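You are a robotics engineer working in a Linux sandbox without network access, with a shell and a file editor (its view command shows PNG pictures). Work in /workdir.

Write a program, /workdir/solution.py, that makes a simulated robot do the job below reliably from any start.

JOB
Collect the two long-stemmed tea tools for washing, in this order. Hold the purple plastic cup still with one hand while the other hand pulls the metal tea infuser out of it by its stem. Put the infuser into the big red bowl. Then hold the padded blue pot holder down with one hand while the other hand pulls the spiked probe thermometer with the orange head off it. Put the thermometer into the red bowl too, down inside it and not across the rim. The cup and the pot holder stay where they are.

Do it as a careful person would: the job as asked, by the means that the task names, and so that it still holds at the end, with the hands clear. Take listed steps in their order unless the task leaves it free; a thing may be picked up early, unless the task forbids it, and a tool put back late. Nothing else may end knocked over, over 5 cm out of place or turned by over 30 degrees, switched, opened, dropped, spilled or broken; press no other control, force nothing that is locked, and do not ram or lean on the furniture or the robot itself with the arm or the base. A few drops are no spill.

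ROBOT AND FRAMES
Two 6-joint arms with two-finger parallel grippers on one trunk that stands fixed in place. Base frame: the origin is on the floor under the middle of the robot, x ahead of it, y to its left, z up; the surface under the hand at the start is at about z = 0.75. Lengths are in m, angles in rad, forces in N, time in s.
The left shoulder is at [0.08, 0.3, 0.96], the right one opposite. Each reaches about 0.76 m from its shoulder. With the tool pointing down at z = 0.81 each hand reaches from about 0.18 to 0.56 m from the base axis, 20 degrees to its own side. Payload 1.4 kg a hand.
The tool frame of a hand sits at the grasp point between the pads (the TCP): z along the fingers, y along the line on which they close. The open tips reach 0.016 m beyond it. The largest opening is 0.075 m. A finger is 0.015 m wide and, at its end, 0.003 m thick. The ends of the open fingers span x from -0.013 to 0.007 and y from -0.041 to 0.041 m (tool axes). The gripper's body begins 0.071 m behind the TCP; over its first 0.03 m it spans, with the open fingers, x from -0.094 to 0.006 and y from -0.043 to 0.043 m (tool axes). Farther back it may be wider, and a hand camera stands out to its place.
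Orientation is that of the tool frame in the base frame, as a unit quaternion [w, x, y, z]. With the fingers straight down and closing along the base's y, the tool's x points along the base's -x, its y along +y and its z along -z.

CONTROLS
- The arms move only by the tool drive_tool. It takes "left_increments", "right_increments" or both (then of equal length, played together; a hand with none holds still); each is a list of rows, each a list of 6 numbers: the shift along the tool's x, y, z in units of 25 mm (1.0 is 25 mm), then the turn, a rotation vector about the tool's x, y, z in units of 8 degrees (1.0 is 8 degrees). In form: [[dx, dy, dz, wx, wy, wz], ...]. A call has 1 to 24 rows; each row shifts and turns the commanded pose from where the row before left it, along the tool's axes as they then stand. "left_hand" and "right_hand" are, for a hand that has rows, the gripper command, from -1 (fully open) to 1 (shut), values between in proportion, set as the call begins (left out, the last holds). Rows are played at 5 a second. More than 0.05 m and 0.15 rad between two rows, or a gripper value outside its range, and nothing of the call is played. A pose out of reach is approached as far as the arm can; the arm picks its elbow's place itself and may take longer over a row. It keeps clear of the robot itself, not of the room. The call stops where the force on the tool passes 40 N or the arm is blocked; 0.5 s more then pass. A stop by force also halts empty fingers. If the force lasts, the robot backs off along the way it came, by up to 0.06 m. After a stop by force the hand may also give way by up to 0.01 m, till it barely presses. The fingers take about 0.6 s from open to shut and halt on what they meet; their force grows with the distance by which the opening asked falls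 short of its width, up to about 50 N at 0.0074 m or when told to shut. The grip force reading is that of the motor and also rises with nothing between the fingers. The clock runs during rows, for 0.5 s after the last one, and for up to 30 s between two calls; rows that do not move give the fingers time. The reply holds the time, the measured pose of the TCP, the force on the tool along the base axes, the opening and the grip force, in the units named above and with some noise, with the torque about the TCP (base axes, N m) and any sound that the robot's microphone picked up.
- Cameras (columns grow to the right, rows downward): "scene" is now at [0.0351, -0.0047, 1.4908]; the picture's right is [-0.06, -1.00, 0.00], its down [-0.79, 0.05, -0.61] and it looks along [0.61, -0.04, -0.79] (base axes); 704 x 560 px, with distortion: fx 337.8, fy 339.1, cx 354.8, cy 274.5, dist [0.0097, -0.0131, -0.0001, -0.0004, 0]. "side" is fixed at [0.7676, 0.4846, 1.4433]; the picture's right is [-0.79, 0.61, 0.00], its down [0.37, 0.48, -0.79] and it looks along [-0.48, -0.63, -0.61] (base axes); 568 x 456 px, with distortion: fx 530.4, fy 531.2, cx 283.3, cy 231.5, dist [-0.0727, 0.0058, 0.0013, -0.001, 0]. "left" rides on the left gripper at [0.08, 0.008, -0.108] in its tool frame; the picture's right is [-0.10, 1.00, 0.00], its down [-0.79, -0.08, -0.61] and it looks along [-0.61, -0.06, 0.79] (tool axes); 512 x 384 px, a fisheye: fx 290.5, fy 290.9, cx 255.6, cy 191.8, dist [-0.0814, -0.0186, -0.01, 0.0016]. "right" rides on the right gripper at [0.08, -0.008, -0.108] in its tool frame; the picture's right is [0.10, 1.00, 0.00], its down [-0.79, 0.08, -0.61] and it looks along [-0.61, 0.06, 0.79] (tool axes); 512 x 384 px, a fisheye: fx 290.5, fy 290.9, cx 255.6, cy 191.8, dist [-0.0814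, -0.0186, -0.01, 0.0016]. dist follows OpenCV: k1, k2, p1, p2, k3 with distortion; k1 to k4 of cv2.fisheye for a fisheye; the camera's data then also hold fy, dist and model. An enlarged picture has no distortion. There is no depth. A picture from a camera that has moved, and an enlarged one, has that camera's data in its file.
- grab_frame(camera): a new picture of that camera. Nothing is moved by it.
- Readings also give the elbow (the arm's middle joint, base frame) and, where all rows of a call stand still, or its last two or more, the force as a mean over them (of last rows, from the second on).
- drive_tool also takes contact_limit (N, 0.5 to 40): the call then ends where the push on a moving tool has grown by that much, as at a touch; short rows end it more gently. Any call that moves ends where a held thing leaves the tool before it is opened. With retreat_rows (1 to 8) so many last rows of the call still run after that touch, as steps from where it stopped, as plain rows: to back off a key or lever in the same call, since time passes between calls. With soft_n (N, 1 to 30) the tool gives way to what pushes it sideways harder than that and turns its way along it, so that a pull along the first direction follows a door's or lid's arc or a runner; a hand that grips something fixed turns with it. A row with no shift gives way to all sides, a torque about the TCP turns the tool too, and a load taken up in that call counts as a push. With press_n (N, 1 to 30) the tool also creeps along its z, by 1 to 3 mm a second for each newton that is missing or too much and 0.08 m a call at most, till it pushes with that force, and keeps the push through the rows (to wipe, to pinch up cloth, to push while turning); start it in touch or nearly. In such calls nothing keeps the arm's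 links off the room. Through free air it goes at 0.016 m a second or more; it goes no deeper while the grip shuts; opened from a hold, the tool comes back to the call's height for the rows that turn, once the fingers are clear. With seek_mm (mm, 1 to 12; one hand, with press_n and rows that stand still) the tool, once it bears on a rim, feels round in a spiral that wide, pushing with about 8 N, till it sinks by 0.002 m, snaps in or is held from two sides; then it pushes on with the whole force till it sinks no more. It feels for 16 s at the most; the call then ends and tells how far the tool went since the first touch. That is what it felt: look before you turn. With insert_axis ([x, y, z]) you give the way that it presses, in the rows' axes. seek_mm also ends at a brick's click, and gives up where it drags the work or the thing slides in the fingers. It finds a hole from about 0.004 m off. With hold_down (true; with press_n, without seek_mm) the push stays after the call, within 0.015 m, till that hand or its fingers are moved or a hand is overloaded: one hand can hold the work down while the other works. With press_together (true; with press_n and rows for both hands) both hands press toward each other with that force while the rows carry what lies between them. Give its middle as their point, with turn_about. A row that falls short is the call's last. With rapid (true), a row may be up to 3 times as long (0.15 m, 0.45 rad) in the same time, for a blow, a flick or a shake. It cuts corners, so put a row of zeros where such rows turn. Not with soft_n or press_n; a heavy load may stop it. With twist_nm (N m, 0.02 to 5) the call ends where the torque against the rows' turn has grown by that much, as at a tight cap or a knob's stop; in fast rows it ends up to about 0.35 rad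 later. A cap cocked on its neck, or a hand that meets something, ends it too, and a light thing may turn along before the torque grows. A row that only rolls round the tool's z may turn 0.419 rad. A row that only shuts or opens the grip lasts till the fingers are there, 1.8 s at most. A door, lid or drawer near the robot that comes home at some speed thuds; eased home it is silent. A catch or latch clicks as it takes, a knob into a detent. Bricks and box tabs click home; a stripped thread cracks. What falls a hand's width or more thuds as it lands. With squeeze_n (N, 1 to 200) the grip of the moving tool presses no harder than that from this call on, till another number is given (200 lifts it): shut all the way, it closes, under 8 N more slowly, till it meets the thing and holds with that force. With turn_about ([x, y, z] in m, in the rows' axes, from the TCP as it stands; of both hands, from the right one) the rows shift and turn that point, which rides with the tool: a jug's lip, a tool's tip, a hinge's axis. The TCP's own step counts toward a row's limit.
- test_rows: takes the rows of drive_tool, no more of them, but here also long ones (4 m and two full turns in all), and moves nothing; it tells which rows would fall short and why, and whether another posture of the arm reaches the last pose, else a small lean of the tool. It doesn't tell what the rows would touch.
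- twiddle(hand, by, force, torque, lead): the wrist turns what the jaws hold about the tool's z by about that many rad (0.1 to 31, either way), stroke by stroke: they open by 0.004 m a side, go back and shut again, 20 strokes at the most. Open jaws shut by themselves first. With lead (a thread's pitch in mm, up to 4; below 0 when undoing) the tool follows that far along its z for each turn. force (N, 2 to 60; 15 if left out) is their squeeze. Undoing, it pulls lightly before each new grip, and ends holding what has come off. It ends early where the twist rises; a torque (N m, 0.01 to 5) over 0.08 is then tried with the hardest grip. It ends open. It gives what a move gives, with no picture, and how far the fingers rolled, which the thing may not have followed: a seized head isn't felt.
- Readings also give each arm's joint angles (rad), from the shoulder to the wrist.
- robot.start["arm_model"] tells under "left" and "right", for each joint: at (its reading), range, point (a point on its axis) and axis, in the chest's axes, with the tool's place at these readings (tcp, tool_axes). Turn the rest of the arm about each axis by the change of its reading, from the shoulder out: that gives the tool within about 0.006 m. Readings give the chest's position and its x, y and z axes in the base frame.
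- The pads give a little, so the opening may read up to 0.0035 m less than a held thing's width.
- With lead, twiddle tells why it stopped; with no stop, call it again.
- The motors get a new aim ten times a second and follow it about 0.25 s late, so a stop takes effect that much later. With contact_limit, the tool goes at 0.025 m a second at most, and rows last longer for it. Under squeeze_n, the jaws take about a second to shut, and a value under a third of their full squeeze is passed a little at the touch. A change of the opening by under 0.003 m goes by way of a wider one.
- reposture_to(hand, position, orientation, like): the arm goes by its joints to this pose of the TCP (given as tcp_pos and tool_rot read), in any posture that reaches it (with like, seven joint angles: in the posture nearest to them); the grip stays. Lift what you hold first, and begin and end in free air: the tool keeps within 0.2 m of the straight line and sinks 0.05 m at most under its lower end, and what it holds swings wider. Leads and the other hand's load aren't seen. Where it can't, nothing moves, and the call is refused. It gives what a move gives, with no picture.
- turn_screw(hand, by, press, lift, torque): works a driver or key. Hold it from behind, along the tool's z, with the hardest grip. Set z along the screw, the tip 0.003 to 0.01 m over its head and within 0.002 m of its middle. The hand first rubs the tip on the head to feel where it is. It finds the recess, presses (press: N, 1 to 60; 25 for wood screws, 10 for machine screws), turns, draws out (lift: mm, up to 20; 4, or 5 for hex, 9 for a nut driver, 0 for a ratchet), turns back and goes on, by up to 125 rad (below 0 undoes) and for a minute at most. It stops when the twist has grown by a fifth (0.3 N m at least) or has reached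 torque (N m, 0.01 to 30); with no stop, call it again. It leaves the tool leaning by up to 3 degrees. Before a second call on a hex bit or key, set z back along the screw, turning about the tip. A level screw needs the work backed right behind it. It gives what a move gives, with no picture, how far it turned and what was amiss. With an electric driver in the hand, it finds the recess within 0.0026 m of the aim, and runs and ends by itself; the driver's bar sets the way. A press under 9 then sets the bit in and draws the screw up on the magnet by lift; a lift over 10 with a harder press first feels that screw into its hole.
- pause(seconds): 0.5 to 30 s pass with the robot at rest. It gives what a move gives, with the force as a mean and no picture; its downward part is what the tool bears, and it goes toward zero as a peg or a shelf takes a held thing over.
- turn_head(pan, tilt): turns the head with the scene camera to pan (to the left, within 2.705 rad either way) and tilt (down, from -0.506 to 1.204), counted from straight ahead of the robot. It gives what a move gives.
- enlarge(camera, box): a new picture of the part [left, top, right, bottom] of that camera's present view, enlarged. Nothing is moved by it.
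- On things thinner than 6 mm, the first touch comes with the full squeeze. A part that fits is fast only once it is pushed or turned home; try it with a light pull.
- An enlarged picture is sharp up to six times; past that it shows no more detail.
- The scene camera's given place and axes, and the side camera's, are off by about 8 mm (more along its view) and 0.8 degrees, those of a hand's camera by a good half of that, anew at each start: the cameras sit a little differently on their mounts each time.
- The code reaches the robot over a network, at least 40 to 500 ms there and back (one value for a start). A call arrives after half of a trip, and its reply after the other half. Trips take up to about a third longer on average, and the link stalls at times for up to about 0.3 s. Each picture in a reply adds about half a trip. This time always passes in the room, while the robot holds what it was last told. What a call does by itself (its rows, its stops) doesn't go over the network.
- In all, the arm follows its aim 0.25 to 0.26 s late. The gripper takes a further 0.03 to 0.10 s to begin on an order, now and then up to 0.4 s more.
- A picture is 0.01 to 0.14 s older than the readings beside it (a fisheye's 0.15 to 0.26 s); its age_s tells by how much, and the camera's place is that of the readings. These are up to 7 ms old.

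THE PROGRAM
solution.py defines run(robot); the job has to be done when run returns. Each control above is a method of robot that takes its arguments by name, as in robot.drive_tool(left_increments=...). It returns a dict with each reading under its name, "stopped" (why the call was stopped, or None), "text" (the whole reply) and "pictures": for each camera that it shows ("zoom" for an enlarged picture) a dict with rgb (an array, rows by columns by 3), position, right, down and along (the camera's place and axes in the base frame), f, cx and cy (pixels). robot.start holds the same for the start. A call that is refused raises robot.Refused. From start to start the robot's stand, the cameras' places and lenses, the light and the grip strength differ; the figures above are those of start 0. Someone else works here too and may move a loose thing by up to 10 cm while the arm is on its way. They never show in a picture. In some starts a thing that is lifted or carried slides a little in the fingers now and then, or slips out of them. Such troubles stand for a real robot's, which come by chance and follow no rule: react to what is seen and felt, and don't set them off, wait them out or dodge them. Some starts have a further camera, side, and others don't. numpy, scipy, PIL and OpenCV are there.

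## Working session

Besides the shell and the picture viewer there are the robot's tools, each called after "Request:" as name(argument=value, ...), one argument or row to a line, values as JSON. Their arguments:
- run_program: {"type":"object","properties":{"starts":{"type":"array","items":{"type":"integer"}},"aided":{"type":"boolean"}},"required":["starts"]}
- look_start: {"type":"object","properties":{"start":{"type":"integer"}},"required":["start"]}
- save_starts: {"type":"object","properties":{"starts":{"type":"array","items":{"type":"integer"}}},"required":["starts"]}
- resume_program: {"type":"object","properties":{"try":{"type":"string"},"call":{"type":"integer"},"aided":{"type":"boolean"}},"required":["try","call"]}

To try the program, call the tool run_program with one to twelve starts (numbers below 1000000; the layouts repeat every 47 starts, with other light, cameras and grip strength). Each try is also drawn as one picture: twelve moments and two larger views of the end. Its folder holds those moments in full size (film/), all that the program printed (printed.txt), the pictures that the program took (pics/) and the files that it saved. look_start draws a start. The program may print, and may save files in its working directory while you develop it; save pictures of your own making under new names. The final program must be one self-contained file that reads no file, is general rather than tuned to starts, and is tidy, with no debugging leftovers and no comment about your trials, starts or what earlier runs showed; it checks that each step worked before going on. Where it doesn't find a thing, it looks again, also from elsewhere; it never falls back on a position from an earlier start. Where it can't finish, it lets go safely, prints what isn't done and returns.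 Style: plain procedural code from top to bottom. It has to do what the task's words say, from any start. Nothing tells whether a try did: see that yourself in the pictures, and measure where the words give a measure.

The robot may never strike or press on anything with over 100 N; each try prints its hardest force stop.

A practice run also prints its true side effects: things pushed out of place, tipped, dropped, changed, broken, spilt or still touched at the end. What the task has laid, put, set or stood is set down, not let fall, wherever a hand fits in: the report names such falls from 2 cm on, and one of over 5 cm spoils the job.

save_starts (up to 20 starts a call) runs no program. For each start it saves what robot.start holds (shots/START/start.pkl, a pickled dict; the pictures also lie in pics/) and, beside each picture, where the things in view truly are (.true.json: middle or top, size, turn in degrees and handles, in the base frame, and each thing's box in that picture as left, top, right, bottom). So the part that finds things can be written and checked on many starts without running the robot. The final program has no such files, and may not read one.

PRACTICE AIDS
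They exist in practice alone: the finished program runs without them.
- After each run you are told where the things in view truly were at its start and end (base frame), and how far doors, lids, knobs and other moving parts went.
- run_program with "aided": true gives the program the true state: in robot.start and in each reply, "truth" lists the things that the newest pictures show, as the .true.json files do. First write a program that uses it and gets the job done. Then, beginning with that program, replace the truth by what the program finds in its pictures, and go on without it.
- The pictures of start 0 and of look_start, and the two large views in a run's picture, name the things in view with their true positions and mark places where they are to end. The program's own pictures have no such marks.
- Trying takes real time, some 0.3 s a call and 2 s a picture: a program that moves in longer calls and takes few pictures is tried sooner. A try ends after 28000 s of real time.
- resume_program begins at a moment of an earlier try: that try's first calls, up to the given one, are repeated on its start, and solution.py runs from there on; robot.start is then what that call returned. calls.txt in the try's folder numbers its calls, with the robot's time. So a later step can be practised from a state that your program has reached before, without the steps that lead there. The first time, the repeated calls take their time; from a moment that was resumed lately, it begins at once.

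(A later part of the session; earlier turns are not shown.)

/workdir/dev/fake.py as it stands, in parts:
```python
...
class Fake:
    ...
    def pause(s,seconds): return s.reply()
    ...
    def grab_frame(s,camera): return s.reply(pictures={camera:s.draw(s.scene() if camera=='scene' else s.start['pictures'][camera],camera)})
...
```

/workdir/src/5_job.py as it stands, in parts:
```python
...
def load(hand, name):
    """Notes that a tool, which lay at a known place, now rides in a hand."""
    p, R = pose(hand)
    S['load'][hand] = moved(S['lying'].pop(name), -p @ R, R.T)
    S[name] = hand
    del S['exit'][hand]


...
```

```bash
cd /workdir && cat dev/show.py dev/q3.py dev/replay.py dev/fake.py
```

```text
import pickle,sys,numpy as np
np.set_printoptions(suppress=True,linewidth=200,precision=3)
st,log=pickle.load(open(f'runs/{sys.argv[1]}/log.pkl','rb'))[:2]
h=sys.argv[2]
for i in range(int(sys.argv[3]),int(sys.argv[4])+1):
    n,k,r=log[i-1]
    rows=k.get(h+'_increments')
    print(i,n,{a:(b if 'incr' not in a else len(b)) for a,b in k.items()},'sum',np.sum(rows,0) if rows else '')
    if n=='drive_tool':
        print('      t',r['t'],r[h+'_tcp_pos'],r[h+'_joint angles'],'F',r[h+'_ft_force'],r[h+'_gripper_width'],[l for l in r['text'].split('\n') if not l.startswith(('left','right','chest','head','t:'))])
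"""free camera fits against the true things"""
import sys;A=sys.argv[1:];sys.argv=sys.argv[:1]
__name__='x'
exec(open('/workdir/dev/replay.py').read())
fit=_fit
def truth_set(tr):
    t={x['name']:x for x in tr if 'centre' in x}
    c=t['purple plastic cup']['centre'];b=t['popcorn bowl']['centre'];h=t['probe thermometer']['centre'];p=t['pot holder']['centre']
    reset('cup',[c[0],c[1],0.75,0],[5e-4]*4);reset('bowl',[b[0],b[1],0.754,0],[5e-4]*4);reset('head',[h[0],h[1]+0.058,0.762,-np.pi/2],[5e-4,5e-4,5e-4,0.01]);reset('pad',[p[0]-0.0105,p[1],0.75,0],[1e-3]*4)
for run in A:
    st,log=pickle.load(open(f'runs/{run}/log.pkl','rb'))[:2];print(run)
    replay(run,0);tr={}
    for t in st['truth']:
        if 'centre' in t:tr[t['name']]=t
    items=[(0,h,st['pictures'][h],st) for h in OTHER];now=st
    for i,(n,k,r) in enumerate(log,1):
        if 'left_tcp_pos' in r:now=r
        if n=='grab_frame' and k['camera'] in OTHER:items.append((i,k['camera'],r['pictures'][k['camera']],now))
    for i,h,pic,now in items:
        S['now']=now;pic=dict(pic,camera=h);pic['colours']=colour_masks(pic);best=None
        q=joints(h)
        for e in (0,0.12,0.24):
            truth_set(tr.values());reset(h,0,[1e-5]*9+[0.05]*3+[0.15]*3);S['x'][SLOT[h]][2]=e
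            seen=outlines(pic,['cup','bowl','head'])
            if not seen:continue
            r=fit(pic,seen,S['P']);score=r[0]-20*len(seen)
            if best is None or score<best[0]:best=score,r,seen
        if best is None or len(best[2])<2:continue
        S['x']=best[1][1];p,R=pose(h);p0,R0,pts,ax=chain(h,q)
        sd=np.sqrt(np.diag(best[1][2])[SLOT[h]][9:])
        J=np.vstack([np.cross(ax,p0-pts).T,ax.T]);dq=np.linalg.solve(J,np.r_[p-p0,turn_vector(R@R0.T)])
        print(i,h[0],'q',q[JOINTS].round(2),'dp',((p-p0)*1000).round(),'dR',np.degrees(turn_vector(R@R0.T)).round(1),'dq',dq.round(2),'elb',((np.array(now[h+'_elbow'])-pts[2])*1000).round(),'c',round(best[1][0]),''.join(n[0] for n in best[2]),'sd %.1f %.1f'%(sd[:3].max()*1000,np.degrees(sd[3:].max())))
"""feeds a logged try to the estimator; overlays for chosen calls"""
import pickle,sys,glob,numpy as np,cv2
from PIL import Image
np.set_printoptions(suppress=True,linewidth=200,precision=3)
src=''.join(open(f).read() for f in sorted(glob.glob('/workdir/src/[0-9]_*.py')))+open('/workdir/src/debug.py').read()
exec(compile(src,'solution.py','exec'),globals())
def overlay(pic,k=2,arms=True):
    im=cv2.resize((255*(pic['rgb']/255.)**0.6).astype(np.uint8),None,fx=k,fy=k,interpolation=cv2.INTER_CUBIC)
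    pos,ax=viewpoint(pic)
    def dots(P,c):
        Q=(P-pos)@ax.T;Q=Q[Q[:,2]>0.4*np.linalg.norm(Q,axis=1)]
        for u,v in (to_pixels(pic,Q)+0.5)*k-0.5:cv2.circle(im,(int(round(u)),int(round(v))),1,c,-1)
    for n in things():dots(shape_at(n),(0,255,0))
    for s in S['lying'].values():dots(s[:,:3],(255,255,255))
    if arms:
      for h in OTHER:
        g=parts(h,joints(h),S['now'][h+'_gripper_width'])
        for x,c in zip(g[:3]+[g[4]]+g[8:],[(255,255,0),(255,128,0),(0,255,255),(255,0,255),(255,255,255)]):
            if h!=pic['camera'] or arms>1:dots(x[:,:3],c)
    for n,r in outlines(pic,things()).items():
        for u,v in (to_pixels(pic,r)+0.5)*k-0.5:cv2.circle(im,(int(round(u)),int(round(v))),2,(255,0,0) if n=='cup' else (0,0,255),-1)
    return im
def replay(run,upto=999,each=None):
    st,log=pickle.load(open(f'/workdir/runs/{run}/log.pkl','rb'))[:2]
    class R0: start=st
    d=globals()['drive'];globals()['drive']=lambda *a,**k:0
    begin(R0);globals()['drive']=d
    for i,(n,k,r) in enumerate(log[:upto],1):
        S['n']=i
        if 'left_tcp_pos' in r:S['now']=r
        if n=='turn_head':reset('scene',0,SCENE_SPREAD)
        if n=='drive_tool' and 'squeeze_n' in k and k.get('right_hand')==1 and S['infuser']=='cup' and r['right_gripper_width']>0.002:S['exit']['right']=0;load('right','infuser')
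        elif n=='drive_tool' and 'squeeze_n' in k and k.get('left_hand')==1 and 0.02<r['left_gripper_width']<0.035 and S['thermometer']=='out':S['exit']['left']=0;load('left','thermometer')
        elif n=='drive_tool':
            for h in OTHER:
                if h in S['load'] and k.get(h+'_hand',1)<1:
                    nm='infuser' if S['infuser']==h else 'thermometer';S['lying'][nm]=moved(S['load'].pop(h),*pose(h));S[nm]='bowl'
        if n in('grab_frame','enlarge'):
            pic=dict(r['pictures']['zoom' if n=='enlarge' else k['camera']],camera=k['camera']);pic['colours']=colour_masks(pic)
            if k['camera']=='scene':
                if n=='grab_frame':S['overview']=pic;continue
                for nm in things():spot(pic,nm)
                absorb(pic,things())
            else:absorb(pic,[x for x in things() if x!='pad'])
            if each:each(i,pic)
if __name__=='__main__':
    want=[int(a) for a in sys.argv[2:]];ims=[]
    replay(sys.argv[1],max(want),lambda i,pic:i in want and ims.append(overlay(pic)))
    H=max(i.shape[0] for i in ims);W=max(i.shape[1] for i in ims);c=2 if len(ims)>1 else 1
    M=np.zeros((H*((len(ims)+c-1)//c),W*c,3),np.uint8)
    for j,im in enumerate(ims):M[j//c*H:j//c*H+im.shape[0],j%c*W:j%c*W+im.shape[1]]=im
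    Image.fromarray(M).save('/workdir/dev/m.png')
"""kinematic stand-in with flat-colour pictures, to catch coding and planning errors"""
import pickle,sys,time,glob,copy,numpy as np,cv2
from scipy.spatial.transform import Rotation
src=''.join(open(f).read() for f in sorted(glob.glob('/workdir/src/[0-9]_*.py')))
def module(debug=False):
    g={};exec(compile(src+(open('/workdir/src/debug.py').read().replace("_pk.dump(","(lambda *a:0)(").replace("open('log.pkl', 'wb')","0") if debug else ''),'solution.py','exec'),g);return g
class Fake:
    class Refused(Exception):pass
    def __init__(s,n,seed,move=None):
        s.T=T=module();s.start=st=pickle.load(open(f'/workdir/shots/{n}/start.pkl','rb'));S=s.S=T['S'];rng=np.random.default_rng(seed)
        S.update(now=dict(st),chest=np.array(st['chest position']),x=np.zeros(len(T['SLOT']) and max(v.stop for v in T['SLOT'].values())),load={},lying={},infuser='cup',thermometer='out',model={h:{k:np.array(v,float) for k,v in st['arm_model'][h].items()} for h in('left','right')})
        S['eye']={h:T['find_eye'](h,st['pictures'][h]) for h in('left','right')}
        cup=np.array([(0.61,0.05),(0.66,0.15),(0.61,0.15),(0.66,0.10),(0.61,0.10)][n%5]);SL=T['SLOT']
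        for h in('left','right'):S['x'][SL[h]][:9]=rng.normal(size=9)*T['ARM_SPREAD'][:9]*0.7
        S['x'][SL['scene']]=rng.normal(size=6)*T['SCENE_SPREAD']*0.6
        S['x'][SL['cup']]=[*cup,0.75,0];S['x'][SL['bowl']]=[*(cup+[-0.16,-0.2]),0.754,0]
        S['x'][SL['pad']]=[*(cup+[-0.191,0.019]),0.75,0];S['x'][SL['head']]=[*(cup+[-0.18,0.064]),0.762,-np.pi/2]
        s.move=move;T['update_lying']();s.n=0;s.worst={};s.head=(0,0.92)
    def reply(s,**k): return dict(copy.copy(s.S['now']),**{'stopped':None,'text':'','pictures':{},**k})
    def turn_head(s,pan,tilt): s.head=pan,tilt;return s.reply()
    def pause(s,seconds): return s.reply()
    def drive_tool(s,**k):
        T,S=s.T,s.S;s.n+=1
        for h in('left','right'):
            rows=k.get(h+'_increments')
            if rows is None:continue
            assert 1<=len(rows)<=24
            if h+'_hand' in k:
                w=(1-k[h+'_hand'])/2*0.075;p,R=T['pose'](h)
                if h in S['load'] and w>S['now'][h+'_gripper_width']:
                    nm='infuser' if S['infuser']==h else 'thermometer';S['lying'][nm]=T['moved'](S['load'].pop(h),p,R);S[nm]='bowl';print('   FAKE release',nm,'gap to bowl %.4f'%T['room'](S['lying'][nm],['infuser','thermometer','table']))
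                if 'squeeze_n' in k and w==0:
                    for nm,P,ww in(('cup',T['place']('cup')[0]+[0,0,0.06],0.063),('infuser',T['place']('cup')[0]+[0,0,0.112],0.004),('thermometer',T['place']('head')[0]+[0,0,0.016],0.026)):
                        if np.linalg.norm(P-p)<0.025:
                            w=ww;print('   FAKE grip',nm,((P-p)@R*1000).round(1))
                            if nm!='cup':S['load'][h]=T['moved'](S['lying'].pop(nm),-p@R,R.T);S[nm]=h
                S['now'][h+'_gripper_width']=w
            q=T['joints'](h);slack=s.__dict__.setdefault(h,np.zeros(7));aim=q+slack;p,R=T['chain'](h,aim)[:2]
            for r in rows:
                r=np.array(r);assert np.linalg.norm(r[:3])*0.025<=0.05 and np.linalg.norm(r[3:])*np.radians(8)<=0.15
                p=p+R@r[:3]*0.025;R=R@T['turn'](r[3:]*np.radians(8))
                for it in range(8):
                    a,A,pts,ax=T['chain'](h,aim);J=np.vstack([np.cross(ax,a-pts).T,0.2*ax.T])
                    aim=aim+np.insert(np.linalg.solve(J.T@J+1e-6*np.eye(6),J.T@np.r_[p-a,0.2*T['turn_vector'](R@A.T)]),2,0)
                b=T['friction_band'](h,q);q0=q;q=np.clip(q,aim-b,aim+b)
                if h=='right' and S['now'][h+'_gripper_width']<0.001 and T['parts'](h,q,0)[0][:,2].min()<0.762:q=q0
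                if h in S['load'] and T['room'](T['parts'](h,q,0)[-1],['table','cup','pad'])<-0.002 and T['pose'](h)[0][2]>T['true_chain'](h,q)[0][2]:q=q0
                S['now'][h+'_joint angles']=q.round(3)
                g=T['parts'](h,q,S['now'][h+'_gripper_width']);o=T['body'](T['OTHER'][h])
                for nm,v in(('body',T['room'](np.vstack(g[2:8]))),('fingers',T['room'](np.vstack(g[:2]),['cup','infuser','thermometer','pad','table'])),('hands',T['gap'](np.vstack(g),o))):
                    if v<s.worst.get((h,nm),(1,))[0]:s.worst[h,nm]=(round(float(v),4),s.n)
            s.__dict__[h]=aim-q
            if s.move:
                nm,d=s.move;P=T['place'](nm)[0]
                if np.linalg.norm(T['pose'](h)[0]-P)<0.17:
                    for m in(['pad','head'] if nm=='pad' else [nm]):S['x'][T['SLOT'][m]][:2]+=d
                    T['update_lying']();s.move=None;print('   FAKE moved',nm,d)
        return s.reply()
    def draw(s,pic,cam):
        T,S=s.T,s.S;pic=dict(pic,camera=cam);im=np.zeros(pic['rgb'].shape,np.uint8);im[:]=(110,85,75);pos=T['viewpoint'](pic)[0]
        it=[(9,T['shape_at']('pad'),(50,90,200)),(np.linalg.norm(T['place']('cup')[0]-pos),T['shape_at']('cup'),(90,50,120)),(np.linalg.norm(T['place']('bowl')[0]-pos),T['shape_at']('bowl'),(200,60,40))]
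        if S['thermometer']=='out':
            d=np.linalg.norm(T['place']('head')[0]-pos);it+=[(d,T['shape_at']('head'),(200,60,40)),(d,T['skin'](S['lying']['thermometer'][-12:]),(150,150,150))]
        for h in('left','right'):
            g=T['parts'](h,T['joints'](h),S['now'][h+'_gripper_width'])
            it+=[(np.linalg.norm(x[:,:3].mean(0)-pos),T['skin'](x),(40,40,40)) for x in(g[:3]+g[8:] if h==cam else g)]
        for d,P,c in sorted(it,key=lambda x:-x[0]):im[cv2.erode(T['silhouette'](pic,P),np.ones((2,2),np.uint8))>0]=c
        pic['rgb']=im;del pic['camera'];return pic
    def scene(s):
        R=s.T['frame'](np.degrees(s.head[0]),np.degrees(s.head[1]))
        return dict(rgb=np.zeros((560,704,3),np.uint8),position=np.array([0.035,0,1.49]),right=-R[:,1],down=R[:,0],along=R[:,2],f=338.,cx=352.,cy=280.)
    def grab_frame(s,camera): return s.reply(pictures={camera:s.draw(s.scene() if camera=='scene' else s.start['pictures'][camera],camera)})
    def enlarge(s,camera,box):
        c=s.scene();k=704/(box[2]-box[0]);c.update(f=338*k,cx=(352-box[0])*k,cy=(280-box[1])*k,rgb=np.zeros((int((box[3]-box[1])*k),704,3),np.uint8))
        return s.reply(pictures={'zoom':s.draw(c,camera)})
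if __name__=='__main__':
    mv=(sys.argv[3],np.array(sys.argv[4:6],float)) if len(sys.argv)>3 else None
    f=Fake(int(sys.argv[1]),int(sys.argv[2]),mv);module(True)['run'](f);print(f.worst)
```

```bash
cd /workdir && python3 dev/show.py 008_start2 left 6 24 | cut -c1-420; python3 dev/q3.py 008_start2 008_start0 008_start1; python3 -c "
import pickle
st=pickle.load(open('shots/0/start.pkl','rb'))
print(st['arm_model']['left'])"
```

```text
6 drive_tool {'left_increments': 3, 'left_hand': -1.0} sum [0. 0. 0. 0. 0. 0.]
      t 18.4 [0.3395, 0.3695, 0.9983] [-0.244, -0.009, 0.0, 1.747, 1.15, 1.508, -0.236] F [3.0, 1.0, 1.1] 0.075 []
7 drive_tool {'left_increments': 17} sum [-9.241  2.164  9.195  4.16  -3.995  8.35 ]
      t 22.5 [0.6463, 0.2406, 0.9159] [-0.059, 1.169, 0.0, 0.412, 1.141, 0.745, -1.189] F [-11.5, -1.7, -0.6] 0.075 []
8 grab_frame {'camera': 'left'} sum 
9 drive_tool {'left_increments': 15} sum [  5.883  -2.329 -10.823  -4.844   3.23   -7.206]
      t 26.6 [0.3779, 0.3698, 1.0312] [-0.225, -0.028, 0.0, 1.669, 1.059, 1.482, -0.278] F [5.2, 1.9, 3.4] 0.075 []
10 turn_head {'pan': 0, 'tilt': 0.92} sum 
11 grab_frame {'camera': 'scene'} sum 
12 enlarge {'camera': 'scene', 'box': [142, 198, 568, 407]} sum 
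13 drive_tool {'left_increments': 3, 'left_hand': -1.0} sum [0. 0. 0. 0. 0. 0.]
      t 36.0 [0.3797, 0.3702, 1.0293] [-0.225, -0.03, 0.0, 1.679, 1.044, 1.482, -0.278] F [4.9, 1.7, 3.1] 0.075 []
14 drive_tool {'left_increments': 18} sum [-7.49   2.496  9.213  4.061 -4.271  9.623]
      t 40.4 [0.6586, 0.2357, 0.9755] [-0.058, 1.091, 0.0, 0.387, 1.15, 0.7, -1.461] F [-9.5, -0.9, -2.4] 0.075 []
15 grab_frame {'camera': 'left'} sum 
16 drive_tool {'left_increments': 13} sum [ 2.641 -1.397  1.67   0.518 -1.657 -0.528]
      t 41.7 [0.642, 0.2363, 0.9272] [-0.059, 1.107, 0.0, 0.501, 1.161, 0.703, -1.463] F [-13.6, -2.3, -6.5] 0.075 ['stops so far: 1, the hardest at 40 N', 'stopped in row 2 (left hand): the force on the tool passed its limit at 40 N (the readings are from after the stop); the commanded pose is now the measured one']
17 drive_tool {'left_increments': 18} sum [  5.946  -2.796 -10.949  -4.898   3.897  -9.157]
      t 46.0 [0.3711, 0.3805, 1.0578] [-0.257, -0.161, 0.0, 1.728, 0.983, 1.492, -0.274] F [3.4, 0.4, 4.3] 0.075 ['stops so far: 1, the hardest at 40 N']
18 turn_head {'pan': 0, 'tilt': 0.92} sum 
19 grab_frame {'camera': 'scene'} sum 
20 enlarge {'camera': 'scene', 'box': [142, 198, 568, 407]} sum 
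21 drive_tool {'left_increments': 3, 'left_hand': -1.0} sum [0. 0. 0. 0. 0. 0.]
      t 55.7 [0.3696, 0.3798, 1.0549] [-0.257, -0.162, 0.0, 1.737, 0.984, 1.491, -0.274] F [1.6, 0.7, 3.3] 0.075 ['stops so far: 1, the hardest at 40 N']
22 drive_tool {'left_increments': 18} sum [-6.986  2.422  9.953  4.404 -3.994  9.519]
      t 60.0 [0.6567, 0.2554, 1.0011] [-0.084, 1.0, 0.0, 0.464, 1.124, 0.73, -1.491] F [-11.3, -1.3, -3.6] 0.075 ['stops so far: 1, the hardest at 40 N']
23 grab_frame {'camera': 'left'} sum 
24 drive_tool {'left_increments': 7} sum [ 2.72  -2.228  3.195  0.863 -1.921 -0.799]
      t 61.6 [0.6386, 0.2411, 0.8901] [-0.089, 1.182, 0.0, 0.517, 1.157, 0.62, -1.52] F [-9.2, -1.7, -6.0] 0.075 ['stops so far: 2, the hardest at 40 N', 'stopped in row 4 (left hand): the force on the tool passed its limit at 40 N (the readings are from after the stop); the commanded pose is now the measured one']
008_start2
0 l q [-0.    0.46  1.63  1.04  1.57 -0.  ] dp [-3.  0.  6.] dR [0.3 4.9 1.8] dq [-0.    0.06 -0.1   0.13  0.01  0.03] elb [ 0.  0. -0.] c 6 bh sd 4.1 1.0
0 r q [-0.    0.47  1.63  1.04  1.57 -0.  ] dp [ -6. -11.  15.] dR [ 3.   4.1 -3.4] dq [-0.06  0.03 -0.09  0.13 -0.05  0.  ] elb [ 0. -0.  0.] c 34 cb sd 4.6 1.5
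8 l q [-0.06  1.17  0.41  1.14  0.74 -1.19] dp [-42.  -1. -72.] dR [-1.7 16.9  0.8] dq [-0.01  0.09  0.04  0.16 -0.01  0.02] elb [ 1.  1. -0.] c 8 cb sd 1.3 0.4
15 l q [-0.06  1.09  0.39  1.15  0.7  -1.46] dp [-33.   1. -70.] dR [-2.1 14.7  0.7] dq [-0.01 -0.07  0.34 -0.02 -0.02  0.02] elb [0. 0. 0.] c 10 cb sd 1.5 0.5
23 l q [-0.08  1.    0.46  1.12  0.73 -1.49] dp [-26.   0. -71.] dR [-2.6 14.5  0.6] dq [-0.01  0.05  0.1   0.09 -0.02  0.02] elb [-0. -0. -1.] c 8 cb sd 1.8 0.5
008_start0
0 l q [-0.    0.46  1.63  1.04  1.58 -0.  ] dp [-0.  1.  3.] dR [ 0.5  1.7 -0.4] dq [ 0.    0.02 -0.04  0.05  0.01 -0.  ] elb [-0.  0. -0.] c 11 cbh sd 4.3 0.5
0 r q [-0.    0.47  1.63  1.04  1.56 -0.  ] dp [-4. -1.  1.] dR [ 1.9 -0.6 -5.1] dq [-0.03 -0.02  0.03 -0.02 -0.03  0.06] elb [-0.  0.  0.] c 28 cb sd 4.0 0.8
8 l q [ 0.11  1.16  0.44  1.15  0.76 -1.15] dp [-13.   4. -26.] dR [ 1.1  6.  -0.4] dq [-0.    0.13 -0.18  0.17  0.   -0.02] elb [-0. -0.  1.] c 15 cbh sd 1.2 0.3
10 l q [ 0.1   1.17  0.81  0.73  0.47 -1.19] dp [16. -2. 14.] dR [ 0.7 -1.3 -0.8] dq [ 0.    0.09 -0.24  0.16  0.01 -0.03] elb [-0. -1.  0.] c 8 cb sd 1.5 0.5
17 l q [ 0.13  1.15  0.5   1.13  0.77 -1.17] dp [-4.  3. -8.] dR [ 0.8  2.8 -0.4] dq [-0.    0.1  -0.19  0.15  0.   -0.02] elb [0. 0. 0.] c 14 cbh sd 1.1 0.3
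19 l q [ 0.09  1.28  0.58  0.97  0.46 -1.29] dp [ 0.  1. -3.] dR [ 1.   2.3 -0.6] dq [ 0.    0.12 -0.25  0.2   0.01 -0.03] elb [0. 0. 0.] c 9 cb sd 1.2 0.4
22 r q [ 0.56  0.21  1.63  0.61  1.55 -0.02] dp [-2. -1.  2.] dR [ 2.2  1.7 -2.6] dq [-0.01 -0.   -0.    0.01 -0.02  0.06] elb [ 1.  0. -0.] c 7 cb sd 3.1 0.7
35 l q [ 0.09  1.13  0.46  1.14  0.73 -1.32] dp [ -8.   4. -20.] dR [ 1.   4.9 -0.4] dq [-0.    0.14 -0.23  0.19  0.   -0.02] elb [-0.  0. -0.] c 17 cbh sd 1.2 0.3
37 l q [ 0.09  1.35  0.42  1.04  0.45 -1.36] dp [ -8.   1. -11.] dR [ 1.1  3.6 -0.6] dq [ 0.    0.13 -0.24  0.2   0.01 -0.03] elb [-0. -0.  0.] c 9 cb sd 1.3 0.5
40 r q [ 0.56  0.22  1.63  0.59  1.56 -0.08] dp [-3. -0.  1.] dR [ 2.1  1.1 -2.6] dq [-0.   -0.01  0.01 -0.   -0.01  0.06] elb [-1. -0.  0.] c 10 cb sd 3.1 0.7
42 r q [ 0.27  1.15  0.41  1.    0.66 -0.93] dp [-6. -3.  7.] dR [-0.6  2.2 -1.8] dq [ 0.   -0.04  0.05  0.    0.02  0.04] elb [-0. -0.  0.] c 6 cb sd 3.6 1.4
008_start1
0 l q [-0.    0.46  1.62  1.05  1.58 -0.  ] dp [-1. -1.  3.] dR [ 0.5 -0.2  1.9] dq [ 0.   -0.01  0.    0.01  0.01  0.04] elb [-0.  0. -0.] c 8 bh sd 4.0 0.9
8 l q [-0.08  1.23  0.35  1.19  0.75 -1.19] dp [-0.  2.  0.] dR [-0.8  1.2  1. ] dq [-0.01  0.06 -0.13  0.07 -0.01  0.02] elb [-0. -0.  0.] c 13 cbh sd 1.3 0.3
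10 l q [-0.07  1.44  0.4   1.05  0.52 -1.27] dp [-2.  5.  2.] dR [0.8 1.8 1.5] dq [-0.   -0.03  0.05 -0.02  0.02  0.03] elb [-0.  0. -0.] c 13 cb sd 1.1 0.6
13 r q [ 0.64  0.63  1.03  0.78  1.55 -0.03] dp [ 1. -7. -6.] dR [-2.5  1.7 -0.8] dq [-0.01  0.04 -0.06  0.07  0.02 -0.  ] elb [-0.  0. -0.] c 24 cbh sd 2.1 0.4
25 l q [-0.02  1.35  0.58  0.78  0.51 -1.12] dp [-2.  3.  0.] dR [0.4 2.1 0.8] dq [-0.    0.02 -0.05  0.06  0.01  0.02] elb [-0.  0.  0.] c 11 cb sd 1.1 0.6
{'at': [-0.00593, 0.46461, 0.0, 1.62647, 1.04301, 1.5797, -0.00419], 'range': [[-2.58309, 3.01942], [-1.53589, 2.05949], [0.0, 0.0], [0.03491, 3.05433], [-1.53589, 1.53589], [0.03491, 3.10669], [-2.05949, 2.05949]], 'point': [[0.06, 0.3, -0.0409], [0.08, 0.3001, 0.0], [0.08, 0.3001, 0.0], [0.1983, 0.3008, 0.236], [0.4407, 0.3022, 0.1663], [0.4808, 0.3025, 0.0926], [0.4415, 0.3026, 0.057]], 'axis': [[0.0, 0.0, -1.0], [-0.0059, 1.0, 0.0], [0.0, 0.0, 0.0], [-0.0059, 1.0, 0.0], [-0.0059, 1.0, 0.0], [1.0, 0.0059, 0.0074], [-0.0073, -0.0089, 0.9999]], 'slides': [False, False, False, False, False, False, False], 'tcp': [0.3985, 0.3037, -0.0743], 'tool_axes': [[-1.0, -0.0018, -0.0073], [-0.0018, 1.0, 0.0089], [0.0073, 0.0089, -0.9999]]}
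```

View /workdir/runs/008_start2/film.png

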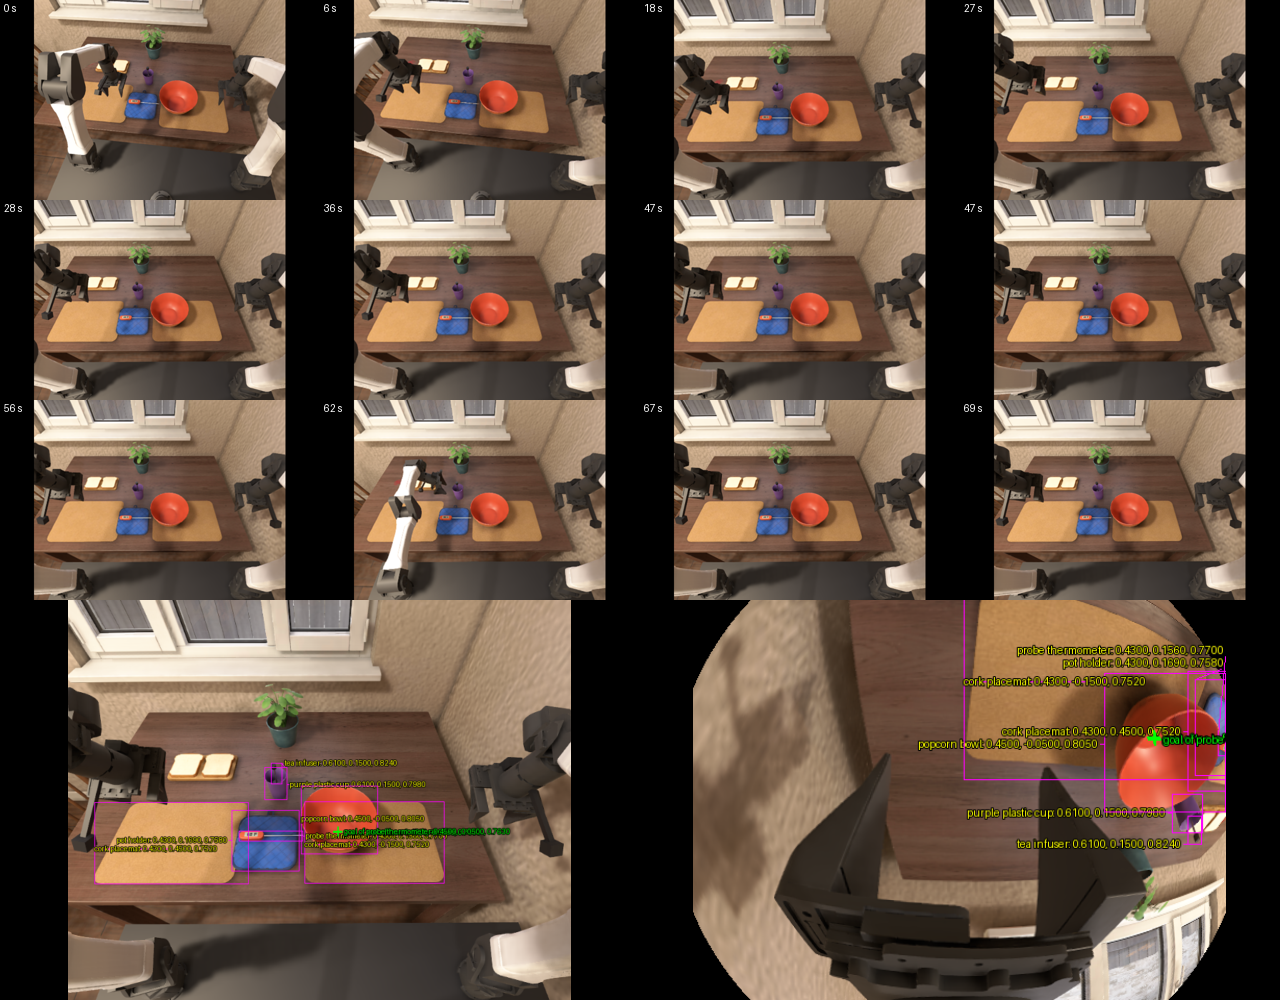

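```bash
cd /workdir && cat > solution.py <<'EOF'
import numpy as np, pickle
def run(robot):
    out=[]
    print({k:v for k,v in robot.start.items() if k.startswith('left') or k=='t'})
    for i in range(6):
        r=robot.grab_frame(camera='left');p=r['pictures']['left']
        print(r.get('t'),{k:v for k,v in p.items() if k not in('rgb','dist','f','fy','cx','cy','model')}, r['text'][:300])
        out.append(r)
        if i>=2:
            r=robot.pause(seconds=0.5);print(r['t'],r['left_tcp_pos'],r['left_joint angles'],r['left_ft_force'])
    pickle.dump(out,open('out.pkl','wb'))
EOF
```

```text
(no output)
```

Request:
resume_program(
  try="008_start2",
  call=7,
  aided=true,
)

```text
start 2: the program ran to its end; ended at 28 s after 10 calls; force stops 1, the hardest at 40 N; side effects: none; picture: runs/009_start2/film.png
truly, at the start (base frame, m): purple plastic cup middle [0.61, 0.15, 0.798], turned -90.0 degrees; tea infuser middle [0.61, 0.15, 0.824], turned -90.0 degrees; popcorn bowl top [0.45, -0.05, 0.76], turned -90.0 degrees; pot holder middle [0.43, 0.169, 0.758], turned -90.0 degrees; probe thermometer middle [0.43, 0.156, 0.77], turned -90.0 degrees; popcorn bowl middle [0.45, -0.05, 0.805], turned -90.0 degrees; cork placemat middle [0.43, 0.45, 0.752], turned -90.0 degrees; cork placemat middle [0.43, -0.15, 0.752], turned -90.0 degrees; slice of bread middle [0.729, 0.386, 0.771]; bread board middle [0.73, 0.445, 0.757], turned -90.0 degrees; slice of bread middle [0.729, 0.504, 0.771]
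truly, at the end (base frame, m): purple plastic cup middle [0.61, 0.15, 0.798], turned -90.0 degrees; tea infuser middle [0.61, 0.15, 0.824], turned -90.0 degrees; popcorn bowl top [0.45, -0.05, 0.76], turned -90.0 degrees; pot holder middle [0.43, 0.169, 0.758], turned -90.0 degrees; probe thermometer middle [0.43, 0.156, 0.77], turned -90.0 degrees; popcorn bowl middle [0.45, -0.05, 0.805], turned -90.0 degrees; slice of bread middle [0.729, 0.386, 0.771]; bread board middle [0.73, 0.445, 0.757], turned -90.0 degrees; basil plant middle [0.889, 0.155, 0.865], turned -90.0 degrees; cork placemat middle [0.43, 0.45, 0.752], turned -90.0 degrees; slice of bread middle [0.729, 0.504, 0.771]; cork placemat middle [0.43, -0.15, 0.752], turned -90.0 degrees
{'t': 22.5, 'left_tcp_pos': [0.6464, 0.2404, 0.9159], 'left_tool_rot': [0.384, 0.55, 0.712, -0.207], 'left_ft_force': [-10.9, -0.9, 0.0], 'left_mean force': [-7.6, -0.51, -0.69], 'left_ft_torque': [0.04, -0.07, 0.03], 'left_gripper_width': 0.075, 'left_grip_force': 0.1, 'left_joint angles': [-0.059, 1.169, 0.0, 0.412, 1.141, 0.745, -1.189], 'left_elbow': [0.323, 0.316, 1.0632], "left joints allow a turn about the tool's z of": [0.873, 0.0]}
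None {'position': array([0.6121, 0.3702, 0.9246]), 'right': array([0.9462, 0.2484, 0.2074]), 'down': array([-0.1944, -0.0761,  0.978 ]), 'along': array([ 0.2587, -0.9657, -0.0237]), 'age_s': 0.231} taken
None {'position': array([0.6127, 0.37  , 0.9259]), 'right': array([0.9453, 0.2483, 0.2113]), 'down': array([-0.1984, -0.0764,  0.9772]), 'along': array([ 0.2587, -0.9657, -0.023 ]), 'age_s': 0.211} taken
None {'position': array([0.6122, 0.3701, 0.9241]), 'right': array([0.9462, 0.2483, 0.2076]), 'down': array([-0.1946, -0.0763,  0.9779]), 'along': array([ 0.2586, -0.9657, -0.0239]), 'age_s': 0.205} taken
24.2 [0.6332, 0.2402, 0.8708] [-0.061, 1.189, 0.0, 0.531, 1.103, 0.747, -1.185] [3.5, 0.5, -1.9]
None {'position': array([0.5952, 0.3695, 0.8729]), 'right': array([0.9642, 0.2522, 0.0816]), 'down': array([-0.0658, -0.0703,  0.9954]), 'along': array([ 0.2568, -0.9651, -0.0511]), 'age_s': 0.222} taken
25.5 [0.6316, 0.2403, 0.8659] [-0.061, 1.194, 0.0, 0.538, 1.101, 0.747, -1.185] [-3.6, -0.7, -4.1]
None {'position': array([0.5971, 0.3696, 0.875 ]), 'right': array([0.9634, 0.2518, 0.0923]), 'down': array([-0.0769, -0.0706,  0.9945]), 'along': array([ 0.2569, -0.9653, -0.0486]), 'age_s': 0.227} taken
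26.7 [0.6317, 0.2403, 0.866] [-0.061, 1.194, 0.0, 0.538, 1.101, 0.747, -1.185] [-2.9, -0.5, -3.5]
None {'position': array([0.5972, 0.3696, 0.8752]), 'right': array([0.9633, 0.2517, 0.0927]), 'down': array([-0.0773, -0.0706,  0.9945]), 'along': array([ 0.2569, -0.9653, -0.0485]), 'age_s': 0.211} taken
28.0 [0.6317, 0.2403, 0.8662] [-0.061, 1.192, 0.0, 0.538, 1.101, 0.747, -1.185] [-3.2, -0.2, -4.0]
```

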